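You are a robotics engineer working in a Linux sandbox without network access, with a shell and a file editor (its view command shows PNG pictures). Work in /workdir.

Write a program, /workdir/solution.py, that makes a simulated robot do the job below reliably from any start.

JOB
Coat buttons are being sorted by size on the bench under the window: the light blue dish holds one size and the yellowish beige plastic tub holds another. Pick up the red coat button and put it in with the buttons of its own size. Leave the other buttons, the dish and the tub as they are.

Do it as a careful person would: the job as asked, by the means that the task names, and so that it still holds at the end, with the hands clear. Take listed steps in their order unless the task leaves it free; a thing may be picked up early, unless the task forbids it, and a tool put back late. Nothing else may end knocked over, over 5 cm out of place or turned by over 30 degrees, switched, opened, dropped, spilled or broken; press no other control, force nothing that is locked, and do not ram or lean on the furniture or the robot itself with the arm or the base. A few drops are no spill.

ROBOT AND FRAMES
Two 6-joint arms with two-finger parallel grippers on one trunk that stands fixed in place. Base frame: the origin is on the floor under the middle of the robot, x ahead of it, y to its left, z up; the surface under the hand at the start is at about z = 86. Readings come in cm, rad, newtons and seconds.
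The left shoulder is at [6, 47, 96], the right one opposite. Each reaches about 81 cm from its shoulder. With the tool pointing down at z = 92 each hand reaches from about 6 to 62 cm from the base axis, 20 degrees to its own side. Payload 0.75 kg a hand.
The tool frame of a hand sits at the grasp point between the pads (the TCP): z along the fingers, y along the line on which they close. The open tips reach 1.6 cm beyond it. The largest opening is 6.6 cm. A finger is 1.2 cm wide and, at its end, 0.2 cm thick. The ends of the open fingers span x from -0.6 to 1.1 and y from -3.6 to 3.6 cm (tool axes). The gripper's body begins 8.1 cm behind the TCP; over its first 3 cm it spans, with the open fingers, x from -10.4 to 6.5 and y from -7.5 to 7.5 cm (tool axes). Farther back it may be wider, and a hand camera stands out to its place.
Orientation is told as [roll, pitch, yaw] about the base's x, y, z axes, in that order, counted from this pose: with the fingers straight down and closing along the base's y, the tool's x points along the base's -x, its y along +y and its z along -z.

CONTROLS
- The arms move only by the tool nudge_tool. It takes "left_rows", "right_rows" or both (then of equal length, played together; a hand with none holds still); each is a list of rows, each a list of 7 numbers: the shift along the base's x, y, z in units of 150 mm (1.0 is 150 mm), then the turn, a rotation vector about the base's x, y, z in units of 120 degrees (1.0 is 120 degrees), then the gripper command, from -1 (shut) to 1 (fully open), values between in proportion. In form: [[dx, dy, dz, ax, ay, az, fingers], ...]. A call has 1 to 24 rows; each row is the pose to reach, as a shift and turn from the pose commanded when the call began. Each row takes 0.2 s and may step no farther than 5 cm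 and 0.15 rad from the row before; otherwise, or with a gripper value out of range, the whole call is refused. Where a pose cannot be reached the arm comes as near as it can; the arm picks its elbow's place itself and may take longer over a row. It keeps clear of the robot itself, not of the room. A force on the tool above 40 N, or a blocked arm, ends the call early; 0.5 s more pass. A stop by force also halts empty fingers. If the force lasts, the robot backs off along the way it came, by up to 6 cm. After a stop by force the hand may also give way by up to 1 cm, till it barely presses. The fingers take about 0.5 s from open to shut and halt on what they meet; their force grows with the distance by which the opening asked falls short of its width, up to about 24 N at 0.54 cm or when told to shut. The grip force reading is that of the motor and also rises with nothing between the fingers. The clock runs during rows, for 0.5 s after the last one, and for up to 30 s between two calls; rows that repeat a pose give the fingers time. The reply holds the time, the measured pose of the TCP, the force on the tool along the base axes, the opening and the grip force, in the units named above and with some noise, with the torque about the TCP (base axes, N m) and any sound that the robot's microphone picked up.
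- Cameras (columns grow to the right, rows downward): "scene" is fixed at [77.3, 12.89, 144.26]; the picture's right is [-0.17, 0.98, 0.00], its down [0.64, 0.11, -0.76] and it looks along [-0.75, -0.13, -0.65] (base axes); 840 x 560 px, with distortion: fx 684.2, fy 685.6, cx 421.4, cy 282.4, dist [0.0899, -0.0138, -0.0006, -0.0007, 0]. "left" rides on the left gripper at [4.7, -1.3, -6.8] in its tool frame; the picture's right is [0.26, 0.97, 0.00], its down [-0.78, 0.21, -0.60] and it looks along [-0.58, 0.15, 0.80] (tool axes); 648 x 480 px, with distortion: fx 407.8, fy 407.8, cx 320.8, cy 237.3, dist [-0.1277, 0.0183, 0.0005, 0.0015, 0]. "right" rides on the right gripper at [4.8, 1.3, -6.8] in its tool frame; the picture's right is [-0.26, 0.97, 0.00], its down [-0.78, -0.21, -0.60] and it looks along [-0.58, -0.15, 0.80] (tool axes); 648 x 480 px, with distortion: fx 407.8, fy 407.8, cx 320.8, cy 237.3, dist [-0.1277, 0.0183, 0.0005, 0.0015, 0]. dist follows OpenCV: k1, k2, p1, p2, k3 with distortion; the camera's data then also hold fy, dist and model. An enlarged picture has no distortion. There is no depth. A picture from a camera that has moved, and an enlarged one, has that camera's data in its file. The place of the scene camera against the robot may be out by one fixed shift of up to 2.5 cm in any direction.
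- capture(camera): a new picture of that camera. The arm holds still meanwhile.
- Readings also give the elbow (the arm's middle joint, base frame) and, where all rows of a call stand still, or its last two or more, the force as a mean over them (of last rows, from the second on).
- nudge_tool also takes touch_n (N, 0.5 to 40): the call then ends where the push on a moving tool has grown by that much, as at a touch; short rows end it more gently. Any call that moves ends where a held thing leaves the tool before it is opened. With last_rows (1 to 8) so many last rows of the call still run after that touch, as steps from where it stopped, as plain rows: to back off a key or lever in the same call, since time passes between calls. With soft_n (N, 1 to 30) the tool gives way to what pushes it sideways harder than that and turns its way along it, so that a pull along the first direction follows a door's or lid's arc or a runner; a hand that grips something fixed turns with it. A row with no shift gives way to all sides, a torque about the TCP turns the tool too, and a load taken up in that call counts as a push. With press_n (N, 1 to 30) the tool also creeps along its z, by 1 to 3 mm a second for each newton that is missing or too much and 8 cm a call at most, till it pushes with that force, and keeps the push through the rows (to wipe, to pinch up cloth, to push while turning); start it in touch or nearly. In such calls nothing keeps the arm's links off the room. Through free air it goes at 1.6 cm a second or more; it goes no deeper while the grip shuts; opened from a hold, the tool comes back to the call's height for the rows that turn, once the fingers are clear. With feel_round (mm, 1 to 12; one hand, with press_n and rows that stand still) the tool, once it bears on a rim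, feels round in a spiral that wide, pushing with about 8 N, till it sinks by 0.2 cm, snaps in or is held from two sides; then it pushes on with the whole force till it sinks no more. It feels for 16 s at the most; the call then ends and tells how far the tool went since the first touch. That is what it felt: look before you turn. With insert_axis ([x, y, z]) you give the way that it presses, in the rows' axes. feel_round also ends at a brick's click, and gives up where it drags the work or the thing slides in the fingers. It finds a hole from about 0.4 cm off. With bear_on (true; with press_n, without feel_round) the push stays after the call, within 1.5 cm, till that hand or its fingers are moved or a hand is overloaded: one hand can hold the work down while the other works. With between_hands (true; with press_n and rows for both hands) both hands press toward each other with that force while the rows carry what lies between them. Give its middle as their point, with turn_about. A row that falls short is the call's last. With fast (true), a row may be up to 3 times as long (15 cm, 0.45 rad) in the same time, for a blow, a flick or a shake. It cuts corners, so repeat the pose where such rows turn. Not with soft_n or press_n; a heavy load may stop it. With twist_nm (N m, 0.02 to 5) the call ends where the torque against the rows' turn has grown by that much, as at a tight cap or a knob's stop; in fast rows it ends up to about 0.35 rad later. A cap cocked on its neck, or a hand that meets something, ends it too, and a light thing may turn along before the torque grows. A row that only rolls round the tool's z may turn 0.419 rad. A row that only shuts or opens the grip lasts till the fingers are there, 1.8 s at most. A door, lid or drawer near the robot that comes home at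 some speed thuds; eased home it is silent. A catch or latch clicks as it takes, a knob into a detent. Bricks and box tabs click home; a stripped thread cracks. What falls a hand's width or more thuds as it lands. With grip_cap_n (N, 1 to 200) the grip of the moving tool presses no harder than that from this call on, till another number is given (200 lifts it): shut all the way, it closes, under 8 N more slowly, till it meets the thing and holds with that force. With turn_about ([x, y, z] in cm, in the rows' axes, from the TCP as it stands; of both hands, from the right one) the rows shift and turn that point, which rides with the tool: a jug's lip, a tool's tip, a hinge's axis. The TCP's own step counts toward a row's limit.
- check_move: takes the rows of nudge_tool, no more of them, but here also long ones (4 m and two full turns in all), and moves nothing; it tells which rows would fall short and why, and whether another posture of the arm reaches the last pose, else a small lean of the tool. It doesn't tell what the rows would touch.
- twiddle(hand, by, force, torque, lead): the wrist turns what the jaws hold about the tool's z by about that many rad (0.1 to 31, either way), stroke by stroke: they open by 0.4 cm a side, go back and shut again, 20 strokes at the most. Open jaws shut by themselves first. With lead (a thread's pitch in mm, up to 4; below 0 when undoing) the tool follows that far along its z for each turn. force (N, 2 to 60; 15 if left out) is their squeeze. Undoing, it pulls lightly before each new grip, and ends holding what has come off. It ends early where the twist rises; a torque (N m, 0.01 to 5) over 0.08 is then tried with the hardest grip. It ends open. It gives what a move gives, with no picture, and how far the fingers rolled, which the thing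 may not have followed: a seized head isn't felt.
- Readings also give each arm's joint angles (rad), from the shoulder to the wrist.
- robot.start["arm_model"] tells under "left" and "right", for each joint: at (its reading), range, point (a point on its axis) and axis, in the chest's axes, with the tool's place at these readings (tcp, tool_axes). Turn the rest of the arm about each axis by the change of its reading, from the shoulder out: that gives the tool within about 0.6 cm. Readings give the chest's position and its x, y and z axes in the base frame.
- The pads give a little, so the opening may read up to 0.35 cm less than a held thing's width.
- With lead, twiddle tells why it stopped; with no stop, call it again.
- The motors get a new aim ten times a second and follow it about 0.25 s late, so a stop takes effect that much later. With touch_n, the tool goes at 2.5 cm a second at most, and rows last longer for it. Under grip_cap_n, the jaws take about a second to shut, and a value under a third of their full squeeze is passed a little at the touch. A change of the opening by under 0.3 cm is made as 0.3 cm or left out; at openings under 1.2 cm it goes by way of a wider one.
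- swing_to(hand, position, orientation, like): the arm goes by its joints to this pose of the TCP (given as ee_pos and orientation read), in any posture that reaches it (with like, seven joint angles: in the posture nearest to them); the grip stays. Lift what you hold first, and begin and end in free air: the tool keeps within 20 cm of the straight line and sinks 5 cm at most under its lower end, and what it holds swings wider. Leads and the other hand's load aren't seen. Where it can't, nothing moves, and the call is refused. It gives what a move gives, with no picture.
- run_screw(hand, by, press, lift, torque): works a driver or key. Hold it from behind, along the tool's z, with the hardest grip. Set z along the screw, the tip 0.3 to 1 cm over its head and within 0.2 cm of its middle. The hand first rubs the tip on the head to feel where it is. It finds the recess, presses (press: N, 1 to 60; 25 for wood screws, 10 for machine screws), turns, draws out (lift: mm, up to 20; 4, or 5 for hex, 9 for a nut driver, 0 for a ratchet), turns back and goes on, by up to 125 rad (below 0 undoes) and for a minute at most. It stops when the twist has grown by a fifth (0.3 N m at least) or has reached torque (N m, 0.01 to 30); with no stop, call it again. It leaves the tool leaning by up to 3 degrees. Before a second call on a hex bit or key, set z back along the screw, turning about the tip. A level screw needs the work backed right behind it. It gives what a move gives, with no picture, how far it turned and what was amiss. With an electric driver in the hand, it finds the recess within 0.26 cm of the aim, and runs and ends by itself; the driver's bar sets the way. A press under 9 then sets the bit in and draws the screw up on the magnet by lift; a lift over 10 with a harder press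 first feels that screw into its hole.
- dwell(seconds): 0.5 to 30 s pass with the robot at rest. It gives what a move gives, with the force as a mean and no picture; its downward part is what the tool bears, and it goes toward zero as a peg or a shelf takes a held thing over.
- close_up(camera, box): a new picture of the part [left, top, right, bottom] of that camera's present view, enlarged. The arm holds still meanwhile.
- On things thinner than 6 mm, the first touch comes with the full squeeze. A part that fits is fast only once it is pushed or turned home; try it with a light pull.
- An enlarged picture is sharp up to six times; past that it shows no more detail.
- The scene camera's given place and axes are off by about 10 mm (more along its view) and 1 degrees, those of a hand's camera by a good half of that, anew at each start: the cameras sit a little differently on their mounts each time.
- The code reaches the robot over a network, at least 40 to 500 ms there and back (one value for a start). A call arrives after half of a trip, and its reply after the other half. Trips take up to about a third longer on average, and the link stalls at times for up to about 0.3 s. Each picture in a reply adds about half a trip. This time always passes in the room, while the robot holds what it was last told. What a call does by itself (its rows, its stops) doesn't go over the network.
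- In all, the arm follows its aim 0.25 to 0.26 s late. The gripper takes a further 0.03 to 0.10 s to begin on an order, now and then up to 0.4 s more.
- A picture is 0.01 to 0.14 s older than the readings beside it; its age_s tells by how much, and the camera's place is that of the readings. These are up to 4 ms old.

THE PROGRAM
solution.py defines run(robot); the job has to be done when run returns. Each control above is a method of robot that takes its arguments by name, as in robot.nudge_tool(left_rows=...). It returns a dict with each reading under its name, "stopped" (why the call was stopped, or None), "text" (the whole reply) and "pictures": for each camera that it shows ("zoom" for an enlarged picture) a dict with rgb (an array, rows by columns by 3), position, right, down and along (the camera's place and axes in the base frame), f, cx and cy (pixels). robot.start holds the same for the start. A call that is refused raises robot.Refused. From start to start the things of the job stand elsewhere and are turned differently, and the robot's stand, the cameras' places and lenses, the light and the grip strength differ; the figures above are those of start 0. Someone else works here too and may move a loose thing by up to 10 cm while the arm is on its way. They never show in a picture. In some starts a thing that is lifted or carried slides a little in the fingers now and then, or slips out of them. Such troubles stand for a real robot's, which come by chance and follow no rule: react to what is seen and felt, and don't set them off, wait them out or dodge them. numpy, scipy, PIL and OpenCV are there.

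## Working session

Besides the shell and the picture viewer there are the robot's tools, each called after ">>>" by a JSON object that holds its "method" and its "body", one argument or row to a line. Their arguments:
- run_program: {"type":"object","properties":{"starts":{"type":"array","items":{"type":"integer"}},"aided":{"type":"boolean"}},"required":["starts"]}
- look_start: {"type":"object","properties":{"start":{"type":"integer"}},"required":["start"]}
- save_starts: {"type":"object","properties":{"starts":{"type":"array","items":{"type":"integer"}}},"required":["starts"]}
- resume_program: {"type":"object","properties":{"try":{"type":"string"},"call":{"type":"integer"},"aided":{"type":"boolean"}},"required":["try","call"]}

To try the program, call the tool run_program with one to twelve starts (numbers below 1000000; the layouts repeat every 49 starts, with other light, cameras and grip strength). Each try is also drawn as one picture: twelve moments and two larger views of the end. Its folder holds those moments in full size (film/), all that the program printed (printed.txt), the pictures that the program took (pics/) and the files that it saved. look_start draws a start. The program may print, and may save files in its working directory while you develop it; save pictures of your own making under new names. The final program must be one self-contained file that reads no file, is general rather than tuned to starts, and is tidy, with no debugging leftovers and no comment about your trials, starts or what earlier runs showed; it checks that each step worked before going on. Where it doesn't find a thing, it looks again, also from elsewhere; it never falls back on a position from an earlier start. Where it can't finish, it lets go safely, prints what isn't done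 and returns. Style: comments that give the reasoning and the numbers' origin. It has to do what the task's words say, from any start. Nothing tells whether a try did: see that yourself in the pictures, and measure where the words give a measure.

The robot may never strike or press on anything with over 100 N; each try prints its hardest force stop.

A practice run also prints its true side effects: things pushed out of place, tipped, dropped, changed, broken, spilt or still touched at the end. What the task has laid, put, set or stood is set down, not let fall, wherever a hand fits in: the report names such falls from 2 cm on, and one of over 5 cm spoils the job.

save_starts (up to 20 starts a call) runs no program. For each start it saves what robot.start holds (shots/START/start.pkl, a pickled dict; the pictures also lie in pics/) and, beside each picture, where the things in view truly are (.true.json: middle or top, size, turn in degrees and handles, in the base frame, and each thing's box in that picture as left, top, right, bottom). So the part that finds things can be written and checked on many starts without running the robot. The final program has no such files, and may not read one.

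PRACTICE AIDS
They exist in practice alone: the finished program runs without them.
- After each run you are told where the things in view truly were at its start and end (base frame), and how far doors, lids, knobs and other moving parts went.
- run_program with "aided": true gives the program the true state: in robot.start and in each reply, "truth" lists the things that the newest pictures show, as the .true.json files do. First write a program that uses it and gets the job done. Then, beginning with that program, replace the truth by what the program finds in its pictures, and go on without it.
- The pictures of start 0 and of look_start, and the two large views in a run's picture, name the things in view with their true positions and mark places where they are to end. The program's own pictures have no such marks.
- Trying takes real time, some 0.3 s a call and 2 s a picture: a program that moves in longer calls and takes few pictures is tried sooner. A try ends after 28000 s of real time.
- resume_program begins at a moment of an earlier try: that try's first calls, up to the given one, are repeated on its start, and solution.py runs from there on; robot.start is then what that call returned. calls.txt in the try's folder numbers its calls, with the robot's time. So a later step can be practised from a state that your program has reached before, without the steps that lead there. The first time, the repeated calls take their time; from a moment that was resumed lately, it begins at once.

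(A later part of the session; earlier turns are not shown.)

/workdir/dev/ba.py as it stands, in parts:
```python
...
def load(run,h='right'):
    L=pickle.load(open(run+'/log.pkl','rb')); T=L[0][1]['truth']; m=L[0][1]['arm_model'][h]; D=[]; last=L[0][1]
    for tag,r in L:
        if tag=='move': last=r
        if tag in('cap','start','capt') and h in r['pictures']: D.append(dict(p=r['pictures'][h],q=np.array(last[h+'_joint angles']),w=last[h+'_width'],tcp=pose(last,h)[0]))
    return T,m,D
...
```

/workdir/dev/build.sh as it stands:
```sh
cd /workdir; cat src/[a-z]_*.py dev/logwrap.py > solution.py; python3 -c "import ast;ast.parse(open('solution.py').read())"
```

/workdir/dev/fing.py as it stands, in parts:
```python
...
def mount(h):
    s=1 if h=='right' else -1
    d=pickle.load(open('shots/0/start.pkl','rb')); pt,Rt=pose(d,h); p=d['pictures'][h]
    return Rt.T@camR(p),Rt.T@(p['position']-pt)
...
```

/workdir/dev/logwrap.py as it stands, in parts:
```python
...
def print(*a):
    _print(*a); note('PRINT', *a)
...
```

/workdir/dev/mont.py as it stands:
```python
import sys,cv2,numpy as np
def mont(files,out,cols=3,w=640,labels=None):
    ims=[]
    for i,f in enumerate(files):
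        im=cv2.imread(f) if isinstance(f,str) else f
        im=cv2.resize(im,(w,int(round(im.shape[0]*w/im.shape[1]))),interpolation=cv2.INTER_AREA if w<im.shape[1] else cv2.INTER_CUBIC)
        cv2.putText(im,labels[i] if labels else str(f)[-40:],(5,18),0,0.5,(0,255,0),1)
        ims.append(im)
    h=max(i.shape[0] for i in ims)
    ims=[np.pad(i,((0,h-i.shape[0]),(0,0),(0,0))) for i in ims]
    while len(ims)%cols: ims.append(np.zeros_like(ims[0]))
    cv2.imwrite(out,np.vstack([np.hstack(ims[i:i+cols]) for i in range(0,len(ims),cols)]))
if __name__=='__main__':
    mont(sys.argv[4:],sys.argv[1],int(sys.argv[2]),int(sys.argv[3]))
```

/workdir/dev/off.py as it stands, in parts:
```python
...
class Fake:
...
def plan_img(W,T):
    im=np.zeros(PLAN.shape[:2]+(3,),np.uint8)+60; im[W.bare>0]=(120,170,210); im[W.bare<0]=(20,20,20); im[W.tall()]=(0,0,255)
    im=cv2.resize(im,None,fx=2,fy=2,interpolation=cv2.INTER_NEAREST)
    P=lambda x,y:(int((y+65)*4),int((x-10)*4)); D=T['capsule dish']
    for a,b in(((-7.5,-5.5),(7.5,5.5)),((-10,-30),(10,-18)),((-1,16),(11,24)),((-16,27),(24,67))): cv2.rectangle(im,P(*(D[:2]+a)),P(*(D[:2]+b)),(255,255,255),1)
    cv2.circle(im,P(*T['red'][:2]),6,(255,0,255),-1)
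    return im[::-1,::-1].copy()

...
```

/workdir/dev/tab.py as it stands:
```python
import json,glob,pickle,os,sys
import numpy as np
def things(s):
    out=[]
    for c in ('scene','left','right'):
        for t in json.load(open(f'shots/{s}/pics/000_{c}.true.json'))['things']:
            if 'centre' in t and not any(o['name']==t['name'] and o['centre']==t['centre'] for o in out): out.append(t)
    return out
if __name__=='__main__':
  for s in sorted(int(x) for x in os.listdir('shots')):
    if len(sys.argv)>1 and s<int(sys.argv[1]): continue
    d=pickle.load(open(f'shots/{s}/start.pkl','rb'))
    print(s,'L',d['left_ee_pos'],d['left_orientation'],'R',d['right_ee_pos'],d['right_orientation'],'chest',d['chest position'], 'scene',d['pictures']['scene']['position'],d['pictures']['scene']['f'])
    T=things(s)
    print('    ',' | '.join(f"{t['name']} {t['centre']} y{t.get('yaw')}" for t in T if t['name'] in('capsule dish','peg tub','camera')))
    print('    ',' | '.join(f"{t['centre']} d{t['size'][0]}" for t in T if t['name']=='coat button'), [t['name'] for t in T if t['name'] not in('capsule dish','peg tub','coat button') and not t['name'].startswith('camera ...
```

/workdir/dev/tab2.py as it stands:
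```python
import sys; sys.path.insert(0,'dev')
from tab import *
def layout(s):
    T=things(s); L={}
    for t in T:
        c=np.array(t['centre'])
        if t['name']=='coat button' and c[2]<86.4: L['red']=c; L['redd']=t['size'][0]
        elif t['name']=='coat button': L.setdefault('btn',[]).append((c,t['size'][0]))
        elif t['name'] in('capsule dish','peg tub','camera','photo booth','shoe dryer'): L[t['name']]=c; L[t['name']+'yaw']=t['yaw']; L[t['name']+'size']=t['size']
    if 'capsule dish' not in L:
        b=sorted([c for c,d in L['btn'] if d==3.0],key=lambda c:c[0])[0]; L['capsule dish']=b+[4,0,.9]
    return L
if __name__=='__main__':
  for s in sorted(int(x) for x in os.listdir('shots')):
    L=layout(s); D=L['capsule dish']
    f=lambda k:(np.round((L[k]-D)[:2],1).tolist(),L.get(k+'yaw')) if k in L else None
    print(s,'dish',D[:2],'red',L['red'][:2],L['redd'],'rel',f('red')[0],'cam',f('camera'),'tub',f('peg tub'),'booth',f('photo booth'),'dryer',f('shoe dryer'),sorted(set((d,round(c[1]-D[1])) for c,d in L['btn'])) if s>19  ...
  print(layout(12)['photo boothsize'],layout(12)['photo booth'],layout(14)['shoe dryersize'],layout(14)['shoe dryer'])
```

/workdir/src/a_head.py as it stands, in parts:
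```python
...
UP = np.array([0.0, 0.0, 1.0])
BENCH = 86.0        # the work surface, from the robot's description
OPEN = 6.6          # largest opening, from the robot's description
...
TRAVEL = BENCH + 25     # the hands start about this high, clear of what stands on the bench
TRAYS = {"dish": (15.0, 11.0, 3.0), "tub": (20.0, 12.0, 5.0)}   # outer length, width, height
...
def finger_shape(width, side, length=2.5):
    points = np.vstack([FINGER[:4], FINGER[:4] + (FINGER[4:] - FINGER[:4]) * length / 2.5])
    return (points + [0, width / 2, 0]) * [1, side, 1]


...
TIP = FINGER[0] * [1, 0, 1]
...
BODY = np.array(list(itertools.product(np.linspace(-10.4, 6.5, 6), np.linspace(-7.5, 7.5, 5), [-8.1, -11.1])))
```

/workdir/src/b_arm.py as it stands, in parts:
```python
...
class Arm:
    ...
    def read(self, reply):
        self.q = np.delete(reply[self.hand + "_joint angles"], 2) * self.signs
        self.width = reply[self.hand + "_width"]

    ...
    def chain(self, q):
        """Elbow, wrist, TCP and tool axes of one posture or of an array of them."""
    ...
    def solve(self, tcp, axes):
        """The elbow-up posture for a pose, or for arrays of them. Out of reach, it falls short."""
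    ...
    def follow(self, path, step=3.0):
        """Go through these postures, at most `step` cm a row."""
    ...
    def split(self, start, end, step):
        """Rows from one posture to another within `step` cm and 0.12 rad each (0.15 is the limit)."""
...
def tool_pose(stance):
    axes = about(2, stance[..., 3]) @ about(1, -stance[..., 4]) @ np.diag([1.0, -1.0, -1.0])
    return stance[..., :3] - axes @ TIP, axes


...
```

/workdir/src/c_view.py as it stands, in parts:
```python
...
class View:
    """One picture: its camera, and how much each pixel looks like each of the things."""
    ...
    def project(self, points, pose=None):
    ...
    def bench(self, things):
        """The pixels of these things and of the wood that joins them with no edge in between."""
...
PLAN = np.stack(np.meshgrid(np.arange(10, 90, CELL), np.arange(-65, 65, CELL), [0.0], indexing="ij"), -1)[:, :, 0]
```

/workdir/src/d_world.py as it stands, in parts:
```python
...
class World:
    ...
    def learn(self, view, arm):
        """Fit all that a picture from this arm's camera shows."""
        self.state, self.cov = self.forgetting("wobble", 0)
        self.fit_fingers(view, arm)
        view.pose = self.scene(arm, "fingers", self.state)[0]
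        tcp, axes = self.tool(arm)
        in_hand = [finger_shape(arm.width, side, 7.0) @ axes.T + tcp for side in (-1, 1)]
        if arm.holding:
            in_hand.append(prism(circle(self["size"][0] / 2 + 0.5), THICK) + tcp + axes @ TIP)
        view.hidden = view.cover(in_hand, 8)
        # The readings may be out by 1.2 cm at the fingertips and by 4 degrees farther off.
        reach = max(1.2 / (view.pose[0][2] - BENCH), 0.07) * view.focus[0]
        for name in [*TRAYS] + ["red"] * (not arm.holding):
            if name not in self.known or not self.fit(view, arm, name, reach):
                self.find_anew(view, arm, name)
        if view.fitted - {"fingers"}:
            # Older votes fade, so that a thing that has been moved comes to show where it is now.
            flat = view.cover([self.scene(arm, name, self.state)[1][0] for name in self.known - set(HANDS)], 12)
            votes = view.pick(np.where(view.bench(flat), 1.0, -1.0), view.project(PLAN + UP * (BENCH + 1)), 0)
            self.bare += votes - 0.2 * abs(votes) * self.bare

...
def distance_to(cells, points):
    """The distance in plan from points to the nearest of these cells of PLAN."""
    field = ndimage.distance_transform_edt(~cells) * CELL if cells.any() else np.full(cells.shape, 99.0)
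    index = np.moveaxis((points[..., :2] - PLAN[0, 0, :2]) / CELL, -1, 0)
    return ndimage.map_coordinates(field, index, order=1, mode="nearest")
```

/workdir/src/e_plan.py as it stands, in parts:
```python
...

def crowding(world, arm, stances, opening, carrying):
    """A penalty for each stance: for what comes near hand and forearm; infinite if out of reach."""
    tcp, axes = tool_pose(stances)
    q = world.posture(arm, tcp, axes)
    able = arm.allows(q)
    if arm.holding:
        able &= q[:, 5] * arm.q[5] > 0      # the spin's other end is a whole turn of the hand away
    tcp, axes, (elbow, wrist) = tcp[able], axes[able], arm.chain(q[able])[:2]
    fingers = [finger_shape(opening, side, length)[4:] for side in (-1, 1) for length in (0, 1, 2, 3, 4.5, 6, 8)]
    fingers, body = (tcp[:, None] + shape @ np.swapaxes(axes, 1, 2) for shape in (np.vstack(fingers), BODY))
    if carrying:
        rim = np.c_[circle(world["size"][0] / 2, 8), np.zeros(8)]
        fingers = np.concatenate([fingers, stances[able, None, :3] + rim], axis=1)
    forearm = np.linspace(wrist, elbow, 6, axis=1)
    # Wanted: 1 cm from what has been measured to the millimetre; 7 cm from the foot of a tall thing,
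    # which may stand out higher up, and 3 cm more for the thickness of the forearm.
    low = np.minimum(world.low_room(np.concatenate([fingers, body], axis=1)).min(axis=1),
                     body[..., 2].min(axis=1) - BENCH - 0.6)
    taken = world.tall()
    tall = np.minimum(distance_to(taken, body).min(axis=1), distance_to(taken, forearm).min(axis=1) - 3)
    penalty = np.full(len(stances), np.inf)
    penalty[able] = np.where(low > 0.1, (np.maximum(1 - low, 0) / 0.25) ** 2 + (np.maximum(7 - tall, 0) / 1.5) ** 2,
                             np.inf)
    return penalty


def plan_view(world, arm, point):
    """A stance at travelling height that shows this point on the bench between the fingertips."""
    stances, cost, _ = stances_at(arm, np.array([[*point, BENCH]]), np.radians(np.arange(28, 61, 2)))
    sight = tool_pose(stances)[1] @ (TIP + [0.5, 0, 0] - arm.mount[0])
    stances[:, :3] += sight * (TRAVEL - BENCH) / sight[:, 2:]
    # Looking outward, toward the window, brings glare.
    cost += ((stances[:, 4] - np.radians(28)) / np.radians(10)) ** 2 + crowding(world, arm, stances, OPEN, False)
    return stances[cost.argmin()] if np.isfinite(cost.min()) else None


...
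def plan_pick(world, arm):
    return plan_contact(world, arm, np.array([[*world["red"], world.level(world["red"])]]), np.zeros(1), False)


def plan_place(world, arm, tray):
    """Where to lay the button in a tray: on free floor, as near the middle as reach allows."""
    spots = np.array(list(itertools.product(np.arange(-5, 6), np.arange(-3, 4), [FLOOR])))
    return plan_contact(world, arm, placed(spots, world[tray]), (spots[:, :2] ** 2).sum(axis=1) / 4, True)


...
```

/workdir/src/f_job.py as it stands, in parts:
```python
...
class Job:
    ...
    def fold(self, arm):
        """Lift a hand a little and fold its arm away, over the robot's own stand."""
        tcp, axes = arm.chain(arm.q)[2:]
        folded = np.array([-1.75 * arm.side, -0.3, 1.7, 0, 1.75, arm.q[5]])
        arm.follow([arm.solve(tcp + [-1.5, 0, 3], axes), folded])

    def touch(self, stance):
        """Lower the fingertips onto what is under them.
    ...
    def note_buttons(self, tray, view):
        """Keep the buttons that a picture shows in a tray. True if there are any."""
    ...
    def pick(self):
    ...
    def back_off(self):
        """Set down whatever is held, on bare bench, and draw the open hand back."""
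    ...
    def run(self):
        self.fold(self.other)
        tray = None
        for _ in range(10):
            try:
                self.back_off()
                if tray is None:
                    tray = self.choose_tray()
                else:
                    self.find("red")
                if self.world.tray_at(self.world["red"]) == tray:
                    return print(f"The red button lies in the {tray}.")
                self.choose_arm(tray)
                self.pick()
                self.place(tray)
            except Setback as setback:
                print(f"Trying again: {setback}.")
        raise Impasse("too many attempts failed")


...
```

```bash
cd /workdir; cat > dev/sub.py <<'E'
def sub(f,a,b):
    f='src/'+f if not f.startswith('src') else f
    s=open(f).read(); assert s.count(a)==1,(f,a,s.count(a)); open(f,'w').write(s.replace(a,b))
E
python3 - <<'E'
exec(open('dev/sub.py').read())
sub('d_world.py','''            votes = view.pick(np.where(view.bench(flat), 1.0, -1.0), view.project(PLAN + UP * (BENCH + 1)), 0)
''','''            votes = np.select([view.bench(flat), view.mask["tub"]], [1.0, 0.0], -1.0)     # a tub not yet fitted: no vote
            votes = view.pick(votes, view.project(PLAN + UP * (BENCH + 1)), 0)
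''')
sub('e_plan.py','''def crowding(world, arm, stances, opening, carrying):
    """A penalty for each stance: for what comes near hand and forearm; infinite if out of reach."""
''','''def crowding(world, arm, stances, opening, carrying=False, berth=7.0):
    """A penalty for each stance: for what comes near hand and forearm; infinite if out of reach.

    Wanted are 1 cm from what has been measured to the millimetre, and `berth` from the foot of a tall
    thing, which may stand out higher up.
    """
''')
sub('e_plan.py','''    # Wanted: 1 cm from what has been measured to the millimetre; 7 cm from the foot of a tall thing,
    # which may stand out higher up, and 3 cm more for the thickness of the forearm.
''','')
sub('e_plan.py','''    tall = np.minimum(distance_to(taken, body).min(axis=1), distance_to(taken, forearm).min(axis=1) - 3)
    penalty = np.full(len(stances), np.inf)
    penalty[able] = np.where(low > 0.1, (np.maximum(1 - low, 0) / 0.25) ** 2 + (np.maximum(7 - tall, 0) / 1.5) ** 2,
                             np.inf)
''','''    # The forearm is about 3 cm thick round its axis.
    tall = np.minimum(distance_to(taken, body).min(axis=1), distance_to(taken, forearm).min(axis=1) - 3)
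    penalty = np.full(len(stances), np.inf)
    penalty[able] = np.where(low > 0.1, (np.maximum(1 - low, 0) / 0.25) ** 2, np.inf)
    penalty[able] += (np.maximum(berth - tall, 0) / 1.5) ** 2
''')
sub('e_plan.py','''    sight = tool_pose(stances)[1] @ (TIP + [0.5, 0, 0] - arm.mount[0])
    stances[:, :3] += sight * (TRAVEL - BENCH) / sight[:, 2:]
    # Looking outward, toward the window, brings glare.
    cost += ((stances[:, 4] - np.radians(28)) / np.radians(10)) ** 2 + crowding(world, arm, stances, OPEN, False)
''','''    axes = tool_pose(stances)[1]
    sight = axes @ (TIP + [0.5, 0, 0] - arm.mount[0])
    lowest = np.minimum(axes[:, 2] @ (BODY - TIP).T, 0).min(axis=1)     # leaning far, the housing hangs lowest
    stances[:, :3] += sight * ((TRAVEL - BENCH - lowest) / sight[:, 2])[:, None]
    # Looking outward, toward the window, brings glare. This high up, only the tallest things are in the way.
    cost += ((stances[:, 4] - np.radians(28)) / np.radians(10)) ** 2 + crowding(world, arm, stances, OPEN, berth=4.0)
''')
sub('f_job.py','''        self.fold(self.other)
        tray = None
        for _ in range(10):
            try:
                self.back_off()
''','''        tray = None
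        for _ in range(10):
            try:
                self.back_off()
                self.fold(self.other)
''')
sub('f_job.py','''        tcp, axes = arm.chain(arm.q)[2:]
        folded = np.array([-1.75 * arm.side, -0.3, 1.7, 0, 1.75, arm.q[5]])
        arm.follow([arm.solve(tcp + [-1.5, 0, 3], axes), folded])
''','''        tcp, axes = arm.chain(arm.q)[2:]
        folded = np.array([-1.75 * arm.side, -0.3, 1.7, 0, 1.75, arm.q[5]])
        if abs(arm.q - folded).max() > 0.3:
            arm.follow([arm.solve(tcp + [-1.5, 0, 3], axes), folded])
''')
E
bash dev/build.sh; python3 - <<'E'
import sys; sys.path.insert(0,'/workdir/dev')
import os; os.chdir('/workdir')
from tab2 import layout
import numpy as np
np.set_printoptions(precision=1,suppress=True)
for s in range(37):
    try:
        T=layout(s); print(s,T['capsule dish'][:2],T['red'][:2],end=' | ' if s%2==0 else '\n')
    except Exception as e: print(s,'-',end=' | ' if s%2==0 else '\n')
E
```

```text
0 [36.8  0. ] [29.2  9.1] | 1 [42.5  0. ] [34.5 14.7]
2 [ 36.4 -10. ] [23.6  1.7] | 3 [45.  -8.6] [36.1  7.5]
4 [67.6 -5. ] [50.5  1.7] | 5 [ 34.1 -10. ] [24.4  5.1]
6 [48.5 -5. ] [35.7  0.6] | 7 [55.  -5.5] [43.8  8.1]
8 [53.7 -5. ] [39.5  1.7] | 9 [50.   6.1] [38.4 11. ]
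10 [61.6 -5. ] [43.5  2.3] | 11 [ 68.1 -10. ] [56.9  6. ]
12 [45.   3.4] [27.3 18.8] | 13 [63. -5.] [46.4  1.9]
14 [ 50.  -12.7] [32.   2.9] | 15 -
16 [ 66.6 -10. ] [46.7 -1.2] | 17 [46.2 -5. ] [38.4  5.6]
18 [ 50.  -12.3] [33.7 -8.8] | 19 [66.4 -5. ] [49.4 -2.6]
20 [46.6 -5. ] [29.1  4.6] | 21 [55.   7.2] [38.6 12.1]
22 [50.5  0. ] [40.1  5.9] | 23 [64.8 -5. ] [49.7 -2.7]
24 [56.5 -5. ] [45.7  3.1] | 25 [41.3  0. ] [34.5 14.7]
26 [41.7 -5. ] [33.   3.4] | 27 [61.8 -5. ] [52.   9.3]
28 [50.  -0.1] [39.2 10.5] | 29 [61.8 -5. ] [51.2  8.8]
30 [50. -3.] [39.8 11.9] | 31 [59.2  0. ] [43.4 12.7]
32 [55.  -7.6] [36.1  1.9] | 33 [41. -5.] [31.2  6.4]
34 [50.  -6.4] [34.2 -3.3] | 35 [41.7 -5. ] [27.8  0.1]
36 [55.   3.5] [45.2 18.7] | 
```

>>> {"method": "run_program", "body": {
  "starts": [25]
}}

```text
start 25: the program ran to its end; ended at 104 s after 59 calls; force stops 0; side effects: none; picture: runs/010_start25/film.png
truly, at the start (base frame, cm): coat button middle [34.5, 14.7, 86.2], turned 95.0 degrees; capsule dish top [41.3, 0.0, 86.3], turned 0.0 degrees; camera shutter button middle [42.3, 18.0, 103.6], slid to -0.0 (shut 0.0, open 0.2); camera lens cap middle [46.6, 24.4, 99.2], turned to 0.0 degrees (shut 0.0, open 110.0); camera middle [46.3, 17.0, 94.6], turned -180.0 degrees; camera power switch middle [49.8, 18.0, 103.9], turned to -7.0 degrees (shut -7.0, open 7.0); coat button middle [37.3, 0.0, 86.6], turned 0.0 degrees; capsule dish middle [41.3, 0.0, 87.5], turned 0.0 degrees; coat button middle [45.3, 0.0, 86.6], turned 0.0 degrees; coat button middle [37.3, -24.0, 86.6], turned 0.0 degrees; peg tub middle [41.3, -24.0, 88.5], turned 0.0 degrees; coat button middle [45.3, -24.0, 86.6], turned 0.0 degrees
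truly, at the end (base frame, cm): coat button middle [40.7, 1.3, 86.6], turned 53.0 degrees; capsule dish top [40.9, 0.2, 86.3], turned 0.0 degrees; camera shutter button middle [42.3, 18.0, 103.6], slid to -0.0 (shut 0.0, open 0.2); camera middle [46.3, 17.0, 94.6], turned -180.0 degrees; camera lens cap middle [46.6, 24.4, 99.2], turned to 0.0 degrees (shut 0.0, open 110.0); capsule dish middle [40.9, 0.2, 87.5], turned 0.0 degrees; coat button middle [36.9, 0.1, 86.6], turned 0.0 degrees; coat button middle [44.9, 0.1, 86.6], turned 0.0 degrees; peg tub middle [41.3, -24.0, 88.5], turned 0.0 degrees; coat button middle [37.3, -24.0, 86.6], turned 0.0 degrees; coat button middle [45.3, -24.0, 86.6], turned 0.0 degrees
truly, parts that move: camera shutter button slides from 0 (shut) to 2 (open) mm: -0 at the start, -0 to -0 on the way, -0 at the end; camera lens cap turns from 0 (shut) to 110 (open) degrees: 0 at the start, 0 to 0 on the way, 0 at the end; camera power switch turns from -7 (shut) to 7 (open) degrees: -7 at the start, -7 to -7 on the way, -7 at the end; shoe dryer air dial turns from 0 (shut) to 90 (open) degrees: 0 at the start, 0 to 0 on the way, 0 at the end; shoe dryer lid turns from 0 (shut) to 80 (open) degrees: -0 at the start, -0 to -0 on the way, -0 at the end; shoe dryer start button slides from 0 (shut) to 2 (open) mm: -0 at the start, -0 to -0 on the way, -0 at the end
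The red button is 2.9 cm across; 2.9 cm in the dish, 2.1 cm in the tub
The red button lies in the dish.
```

View /workdir/runs/010_start25/film.png

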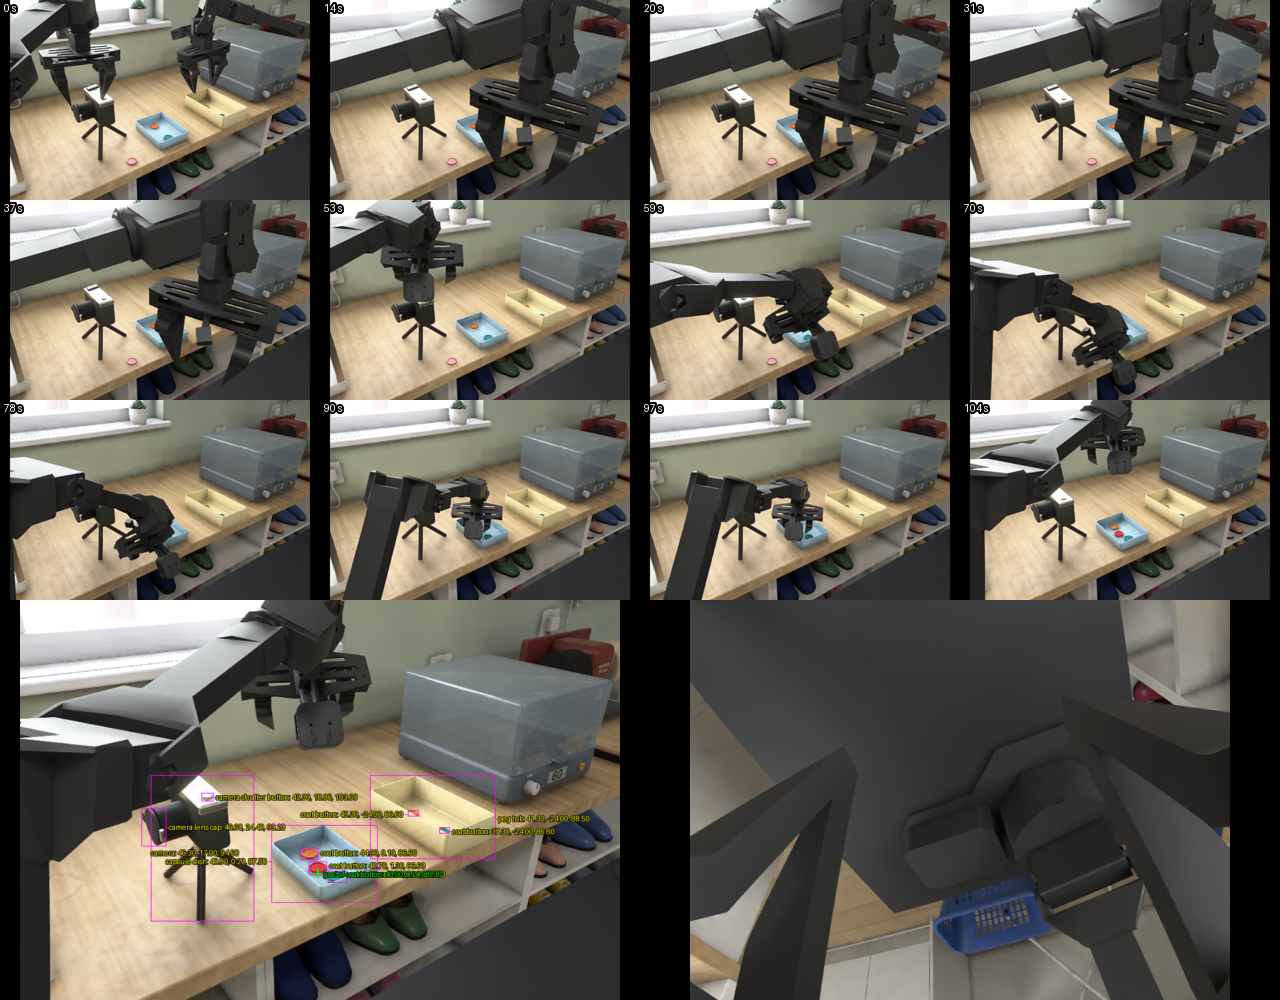

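```bash
cd /workdir; grep -v "anew\|call" runs/010_start25/out.txt | cut -c1-150
```

```text
   fits right fin+145/0.97/1 tub+123/0.99/0
look ['fingers', 'tub'] [ 49.19 -15.37 110.7    0.4    0.47] [0. 0.] [0.]
   fits right fin+145/0.98/0 dis+208/1.00/1 tub+46/1.00/0 red-
look ['dish', 'fingers', 'tub'] [ 38.69  -1.32 110.93   0.08   0.65] [0. 0.] [2.22]
   fits right fin+145/0.90/0 dis+148/0.98/5 tub+273/0.99/7
look ['dish', 'fingers', 'tub'] [ 42.   -27.17 111.15   0.29   0.51] [0. 0.] [2.22]
   fits right fin-145/0.62/0 dis+101/0.98/1 tub- red+26/1.00/0
look ['dish', 'red'] [ 34.92   8.36 111.27   0.84   0.66] [34.49 15.32] [2.83]
PRINT The red button is 2.9 cm across; 2.9 cm in the dish, 2.1 cm in the tub
arms [15.17 16.15]
   fits left fin+160/0.90/0 dis+189/0.99/3 tub+76/0.95/1 red+26/1.00/1
look ['dish', 'fingers', 'red', 'tub'] [ 39.98   5.7  111.08  -0.51   0.64] [34.35 15.33] [2.83]
   fits left fin-160/0.51/0 dis+153/0.96/7 tub- red-26/0.31/1 red-26/0.31/1 red+26/1.00/0
look ['dish', 'red'] [ 34.03  20.4  111.33  -0.53   0.61] [34.63 15.33] [2.84]
pick [34.63 15.33 86.    0.06  0.56] 9.14
   fits left fin-160/0.54/0 dis+128/1.00/2 tub- red+50/1.00/7
look ['dish', 'red'] [28.91 14.43 97.92  0.04  0.56] [34.81 15.23] [2.83]
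   fits left fin+148/0.82/1 dis+136/1.00/1 tub- red+74/1.00/0
look ['dish', 'fingers', 'red'] [32.29 15.03 91.24  0.07  0.55] [34.81 15.23] [2.83]
   fits left fin+148/0.98/0 dis+103/0.85/0 tub- red+96/0.99/0
look ['dish', 'fingers', 'red'] [33.96 15.18 87.42  0.07  0.55] [34.79 15.25] [2.83]
touch [-0.02 -0.04  0.3   0.   -0.  ] 0
touch [ 0.04  0.    0.14 -0.    0.  ] 0
touch [ 0.07 -0.07  0.16  0.    0.  ] 1
touch [ 0.1  -0.07  0.18  0.    0.01] 2
   fits left fin+148/1.00/0 dis-61/0.61/0 tub- red+120/0.94/0
look ['fingers', 'red'] [34.84 15.21 86.15  0.07  0.56] [34.8  15.25] [2.83]
offset -0.04 0.04 0.18
grip 2.84
lay [41.63  1.3  86.4  -0.71  0.35] 15.6
   fits left fin+144/0.78/0 dis+251/1.00/3 tub-
look ['dish', 'fingers'] [40.84  1.7  89.89 -0.71  0.34] [34.69 15.3 ] [2.84]
touch [-0.06  0.09  0.34  0.   -0.  ] 0
touch [ 0.16 -0.05  0.43  0.01  0.01] 1
touch [ 0.15 -0.03  0.31  0.    0.01] 0
touch [ 0.14  0.09  0.   -0.   -0.  ] 0
touch [ 0.05  0.02  0.   -0.   -0.  ] 1
touch [ 0.1  -0.06  0.03 -0.    0.01] 2
   fits left fin-160/0.74/0 dis+203/1.00/5 tub-124/0.40/1 tub-124/0.40/1 tub+131/0.98/0 red-26/0.42/1 red-26/0.42/1 red+26/1.00/0
look ['dish', 'red', 'tub'] [ 40.1    5.52 111.37  -0.4    0.64] [41.4   1.55] [2.83]
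PRINT The red button lies in the dish.
```

```bash
cd /workdir; cat dev/tab2.py | head -40; python3 - <<'E'
import json,glob
seen={}
for f in sorted(glob.glob('shots/*/pics/*.true.json')):
    d=json.load(open(f)); 
    it=d if isinstance(d,list) else d.get('things',d)
    for t in it:
        k=t.get('name')
        if k not in seen: seen[k]=(f,t)
for k,(f,t) in seen.items(): print(f[:9],{a:b for a,b in t.items() if a!='box'})
E
```

```text
import sys; sys.path.insert(0,'dev')
from tab import *
def layout(s):
    T=things(s); L={}
    for t in T:
        c=np.array(t['centre'])
        if t['name']=='coat button' and c[2]<86.4: L['red']=c; L['redd']=t['size'][0]
        elif t['name']=='coat button': L.setdefault('btn',[]).append((c,t['size'][0]))
        elif t['name'] in('capsule dish','peg tub','camera','photo booth','shoe dryer'): L[t['name']]=c; L[t['name']+'yaw']=t['yaw']; L[t['name']+'size']=t['size']
    if 'capsule dish' not in L:
        b=sorted([c for c,d in L['btn'] if d==3.0],key=lambda c:c[0])[0]; L['capsule dish']=b+[4,0,.9]
    return L
if __name__=='__main__':
  for s in sorted(int(x) for x in os.listdir('shots')):
    L=layout(s); D=L['capsule dish']
    f=lambda k:(np.round((L[k]-D)[:2],1).tolist(),L.get(k+'yaw')) if k in L else None
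    print(s,'dish',D[:2],'red',L['red'][:2],L['redd'],'rel',f('red')[0],'cam',f('camera'),'tub',f('peg tub'),'booth',f('photo booth'),'dryer',f('shoe dryer'),sorted(set((d,round(c[1]-D[1])) for c,d in L['btn'])) if s>19 else '')
  print(layout(12)['photo boothsize'],layout(12)['photo booth'],layout(14)['shoe dryersize'],layout(14)['shoe dryer'])
shots/0/p {'name': 'coat button', 'centre': [29.2, 9.1, 86.2], 'size': [3.0, 3.0, 0.4], 'yaw': 1.0, 'tilt': 0, 'foot_top_z': [86.0, 86.4]}
shots/0/p {'name': 'capsule dish', 'top': [36.8, 0.0, 86.3], 'size': [13.0, 9.0], 'yaw': 0.0}
shots/0/p {'name': 'camera shutter button', 'centre': [37.8, 18.0, 103.6], 'handles': [[37.8, 18.0, 103.9]], 'moves': 'slides', 'axis': [0.0, 0.0, -1.0], 'now': -0.0, 'shut_open': [0.0, 0.2]}
shots/0/p {'name': 'camera', 'centre': [41.8, 17.0, 94.6], 'size': [14.2, 13.9, 17.6], 'yaw': -180.0, 'tilt': 0, 'foot_top_z': [85.8, 103.4]}
shots/0/p {'name': 'camera power switch', 'centre': [45.3, 18.0, 103.9], 'handles': [[45.3, 19.1, 104.1]], 'moves': 'turns', 'axis': [1.0, 0.0, 0.0], 'pivot': [45.3, 18.0, 103.8], 'now': -7.0, 'shut_open': [-7.0, 7.0]}
shots/0/p {'name': 'camera lens cap', 'centre': [42.1, 24.4, 99.2], 'handles': [[45.2, 24.5, 99.2]], 'moves': 'turns', 'axis': [0.0, 0.0, 1.0], 'pivot': [39.0, 24.2, 99.2], 'now': 0.0, 'shut_open': [0.0, 110.0]}
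shots/0/p {'name': 'peg tub', 'centre': [36.8, -24.0, 88.5], 'size': [20.0, 12.0, 5.0], 'yaw': 0.0, 'tilt': 0, 'foot_top_z': [86.0, 91.0]}
shots/1/p {'name': 'shoe dryer air dial', 'centre': [36.0, -46.5, 89.7], 'handles': [[35.6, -46.5, 89.7]], 'moves': 'turns', 'axis': [1.0, 0.0, 0.0], 'pivot': [37.0, -46.5, 89.7], 'now': 0.0, 'shut_open': [0.0, 90.0]}
shots/12/ {'name': 'photo booth turntable', 'centre': [50.0, 50.0, 89.9], 'moves': 'turns', 'axis': [0.0, 0.0, 1.0], 'pivot': [50.0, 50.0, 89.0], 'now': -0.0, 'shut_open': [0.0, 360.0]}
shots/12/ {'name': 'photo booth', 'centre': [48.3, 50.0, 107.6], 'size': [40.0, 43.5, 43.2], 'yaw': -90.0, 'tilt': 0, 'foot_top_z': [86.0, 129.2]}
shots/12/ {'name': 'photo booth turntable dial', 'centre': [25.5, 64.0, 89.1], 'handles': [[25.1, 64.0, 89.1]], 'moves': 'turns', 'axis': [1.0, 0.0, 0.0], 'pivot': [26.5, 64.0, 89.1], 'now': 0.0, 'shut_open': [0.0, 90.0]}
shots/14/ {'name': 'shoe dryer lid', 'centre': [47.9, -60.0, 102.8], 'handles': [[30.9, -60.0, 93.7]], 'moves': 'turns', 'axis': [0.0, 1.0, 0.0], 'pivot': [64.2, -60.0, 93.1], 'now': -0.0, 'shut_open': [0.0, 80.0]}
shots/14/ {'name': 'shoe dryer', 'centre': [48.0, -60.0, 89.5], 'size': [28.0, 32.0, 7.0], 'yaw': -90.0, 'tilt': 0, 'foot_top_z': [86.0, 93.0]}
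shots/32/ {'name': 'photo booth light switch', 'centre': [36.1, 46.5, 89.1], 'handles': [[35.8, 46.5, 88.0]], 'moves': 'turns', 'axis': [0.0, 1.0, 0.0], 'pivot': [36.1, 46.5, 89.1], 'now': -7.0, 'shut_open': [-7.0, 7.0]}
```

```bash
cd /workdir; cat > dev/clear.py <<'E'
exec(open('dev/off.py').read())
import json
def note(*a): pass
def boxd(p,lo,hi): return np.linalg.norm(np.maximum(np.maximum(lo-p,p-hi),0),axis=-1)
def lay(s):
    s%=49
    if os.path.exists(f'shots/{s}'): return layout(s)
    return None
def obstacles(s,D=None):
    T=lay(s) or {}; D=T['capsule dish'][:2] if T else D
    c=np.r_[D+[5,17],0]; O={}
    O['cam']=lambda p:np.minimum(boxd(p,c+[-6,-2.5,96],c+[6,3,104.2]),boxd(p,c+[-3,0,96],c+[3.5,7.6,102.3]))
    legs=np.vstack([np.linspace(c+[0,0,95],c+[8.2*np.cos(a),8.2*np.sin(a),86],12) for a in np.radians([-90,30,150])])
    O['leg']=lambda p:np.linalg.norm(p[:,None]-legs,axis=-1).min(1)-.5
    b=T.get('photo booth'); lo=np.r_[D+[-18.5,26.6],86] if b is None else b-[21.8,20,21.6]
    O['booth'+('?' if b is None else '')]=lambda p:boxd(p,lo,lo+[43.5,40,43.2])
    d=np.r_[D+[-2,-47.3],86]
    O['dryer']=lambda p:boxd(p,d+[-16,-14,0],d+[16,14,19])
    return O
def check(r,verbose=False):
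    L=pickle.load(open(r+'/log.pkl','rb')); s=int(r.split('start')[1]); J=Job(Fake(L[0][2]))
    D=None
    if lay(s) is None: return print(r,'no layout')
    O=obstacles(s,D); best={}
    for i,(name,kw,rep) in enumerate(L):
        if name!='nudge_tool': continue
        arm=J.arms[list(kw)[0][:-5]]; q0=arm.q; arm.read(rep)
        for q in np.linspace(q0,arm.q,max(2,int(abs(q0-arm.q).max()/.05))):
            e,w,t,R=arm.chain(q)
            parts={'body':(t+BODY@R.T,0),'fing':(t+np.vstack([finger_shape(arm.width,sd,l) for sd in(-1,1) for l in(2.5,5,8)])@R.T,0),'wrist':(np.linspace(t-11*R[:,2],w,5),3.5),'fore':(np.linspace(w,e,14),3.5)}
            for pn,(P,rad) in parts.items():
                for on,f in O.items():
                    d=f(P).min()-rad
                    if d<best.get((pn,on),(99,))[0]: best[pn,on]=(d,i,arm.hand[0])
    print(r,' '.join(f'{p}/{o} {d:.1f}@{i}{h}' for (p,o),(d,i,h) in sorted(best.items(),key=lambda x:x[1][0])[:5]))
if __name__=='__main__':
    for r in sys.argv[1:]: check(r)
E
python3 dev/clear.py runs/009* runs/010*
cat > dev/t15.py <<'E'
# replay a run's pictures, draw the map at the given calls, and print planner costs
exec(open('dev/off.py').read())
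def note(*a): pass
r=sys.argv[1]; at=[int(x) for x in sys.argv[2:]]
L=pickle.load(open(r+'/log.pkl','rb')); s=int(r.split('start')[1]); T=layout(s%49)
J=Job(Fake(L[0][2])); W=J.world; ims=[];lab=[]
for i,(name,kw,rep) in enumerate(L):
    if name=='nudge_tool':
        a=J.arms[list(kw)[0][:-5]]; a.read(rep); a.grip=(list(kw.values())[0][-1][6]+1)/2*OPEN
    if name=='capture':
        h=kw['camera']; v=View(rep['pictures'][h]); W.learn(v,J.arms[h])
        for t in v.fitted&set(TRAYS):
            if not W.others[t]: J.note_buttons(t,v)
        if not at or i in at:
            ims.append(plan_img(W,T)); lab.append(str(i))
            if 'red' in W.known and 'dish' in W.known:
                for a in J.arms.values(): print(i,a.hand,'pick',*plan_pick(W,a),'place',*plan_place(W,a,'dish'))
mont(ims,'dev/m1.png',3,520,lab)
E
python3 dev/t15.py runs/010_start25 | cut -c1-170
```

```text
runs/009_start6 body/dryer 0.9@34r fing/dryer 2.9@36r body/booth? 4.4@1l fore/booth? 4.7@1l body/cam 5.5@69r
runs/010_start25 fore/booth? -3.5@1l wrist/booth? -3.1@24l body/booth? 0.0@1l fing/booth? 0.0@1l body/cam 0.1@44l
16 left pick [34.49 15.32 86.    0.06  0.56] 8.911002957881234 place [41.31 -0.34 86.4  -0.33  0.35] 3.258334965526939
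16 right pick [34.49 15.32 86.    0.64  0.56] 4.147838200825383 place [41.3   0.66 86.4  -0.17  0.66] 23.02578979248908
23 left pick [34.35 15.33 86.    0.06  0.52] 8.656112212801983 place [41.2  -0.29 86.4  -0.33  0.35] 4.344838089731873
23 right pick [34.35 15.33 86.    0.64  0.56] 4.190483345799313 place [41.19  0.71 86.4  -0.16  0.66] 23.101184733740574
25 left pick [34.63 15.33 86.    0.06  0.56] 9.139810003071736 place [41.43  1.35 86.4  -0.71  0.28] 13.380806557655774
25 right pick [34.63 15.33 86.    0.54  0.56] 4.205244009442875 place [43.42  3.36 86.4   1.58  0.45] 20.614200096245188
29 left pick [34.81 15.23 86.    0.17  0.52] 9.44277992125544 place [41.64  1.29 86.4  -0.71  0.35] 15.637571997799782
29 right pick [34.81 15.23 86.    0.54  0.59] 6.956860230435114 place [43.64  3.29 86.4   1.58  0.49] 20.595448750172498
32 left pick [34.81 15.23 86.    0.17  0.52] 9.442697241030128 place [41.64  1.29 86.4  -0.71  0.35] 15.630669382546841
32 right pick [34.81 15.23 86.    0.54  0.59] 6.950674185424405 place [43.64  3.29 86.4   1.58  0.45] 20.588517093262848
34 left pick [34.79 15.25 86.    0.17  0.52] 9.418279054576129 place [41.63  1.31 86.4  -0.71  0.35] 15.564585723727486
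34 right pick [34.79 15.25 86.    0.54  0.59] 6.907396014358441 place [43.63  3.31 86.4   1.58  0.45] 20.71698171130027
40 left pick [34.8  15.25 86.    0.17  0.52] 9.422118980396755 place [41.63  1.3  86.4  -0.71  0.35] 15.604976142370502
40 right pick [34.8  15.25 86.    0.54  0.59] 6.919846354208108 place [43.63  3.3  86.4   1.58  0.45] 20.49409246099492
46 left pick [34.69 15.3  86.    0.06  0.56] 9.249718376442308 place [41.55  1.38 86.4  -0.71  0.35] 15.474341797140253
46 right pick [34.69 15.3  86.    0.54  0.63] 7.787670428461947 place [43.55  3.38 86.4   1.58  0.49] 21.088060394355708
59 left pick [41.4   1.55 86.4  -0.61  0.28] 12.131207117568945 place [41.52  0.44 86.4  -0.52  0.28] 6.144907655372368
59 right pick [41.4   1.55 86.4   1.59  0.49] 25.379850840718944 place [41.52 -1.56 86.4   1.56  0.45] 19.20586194738383
```

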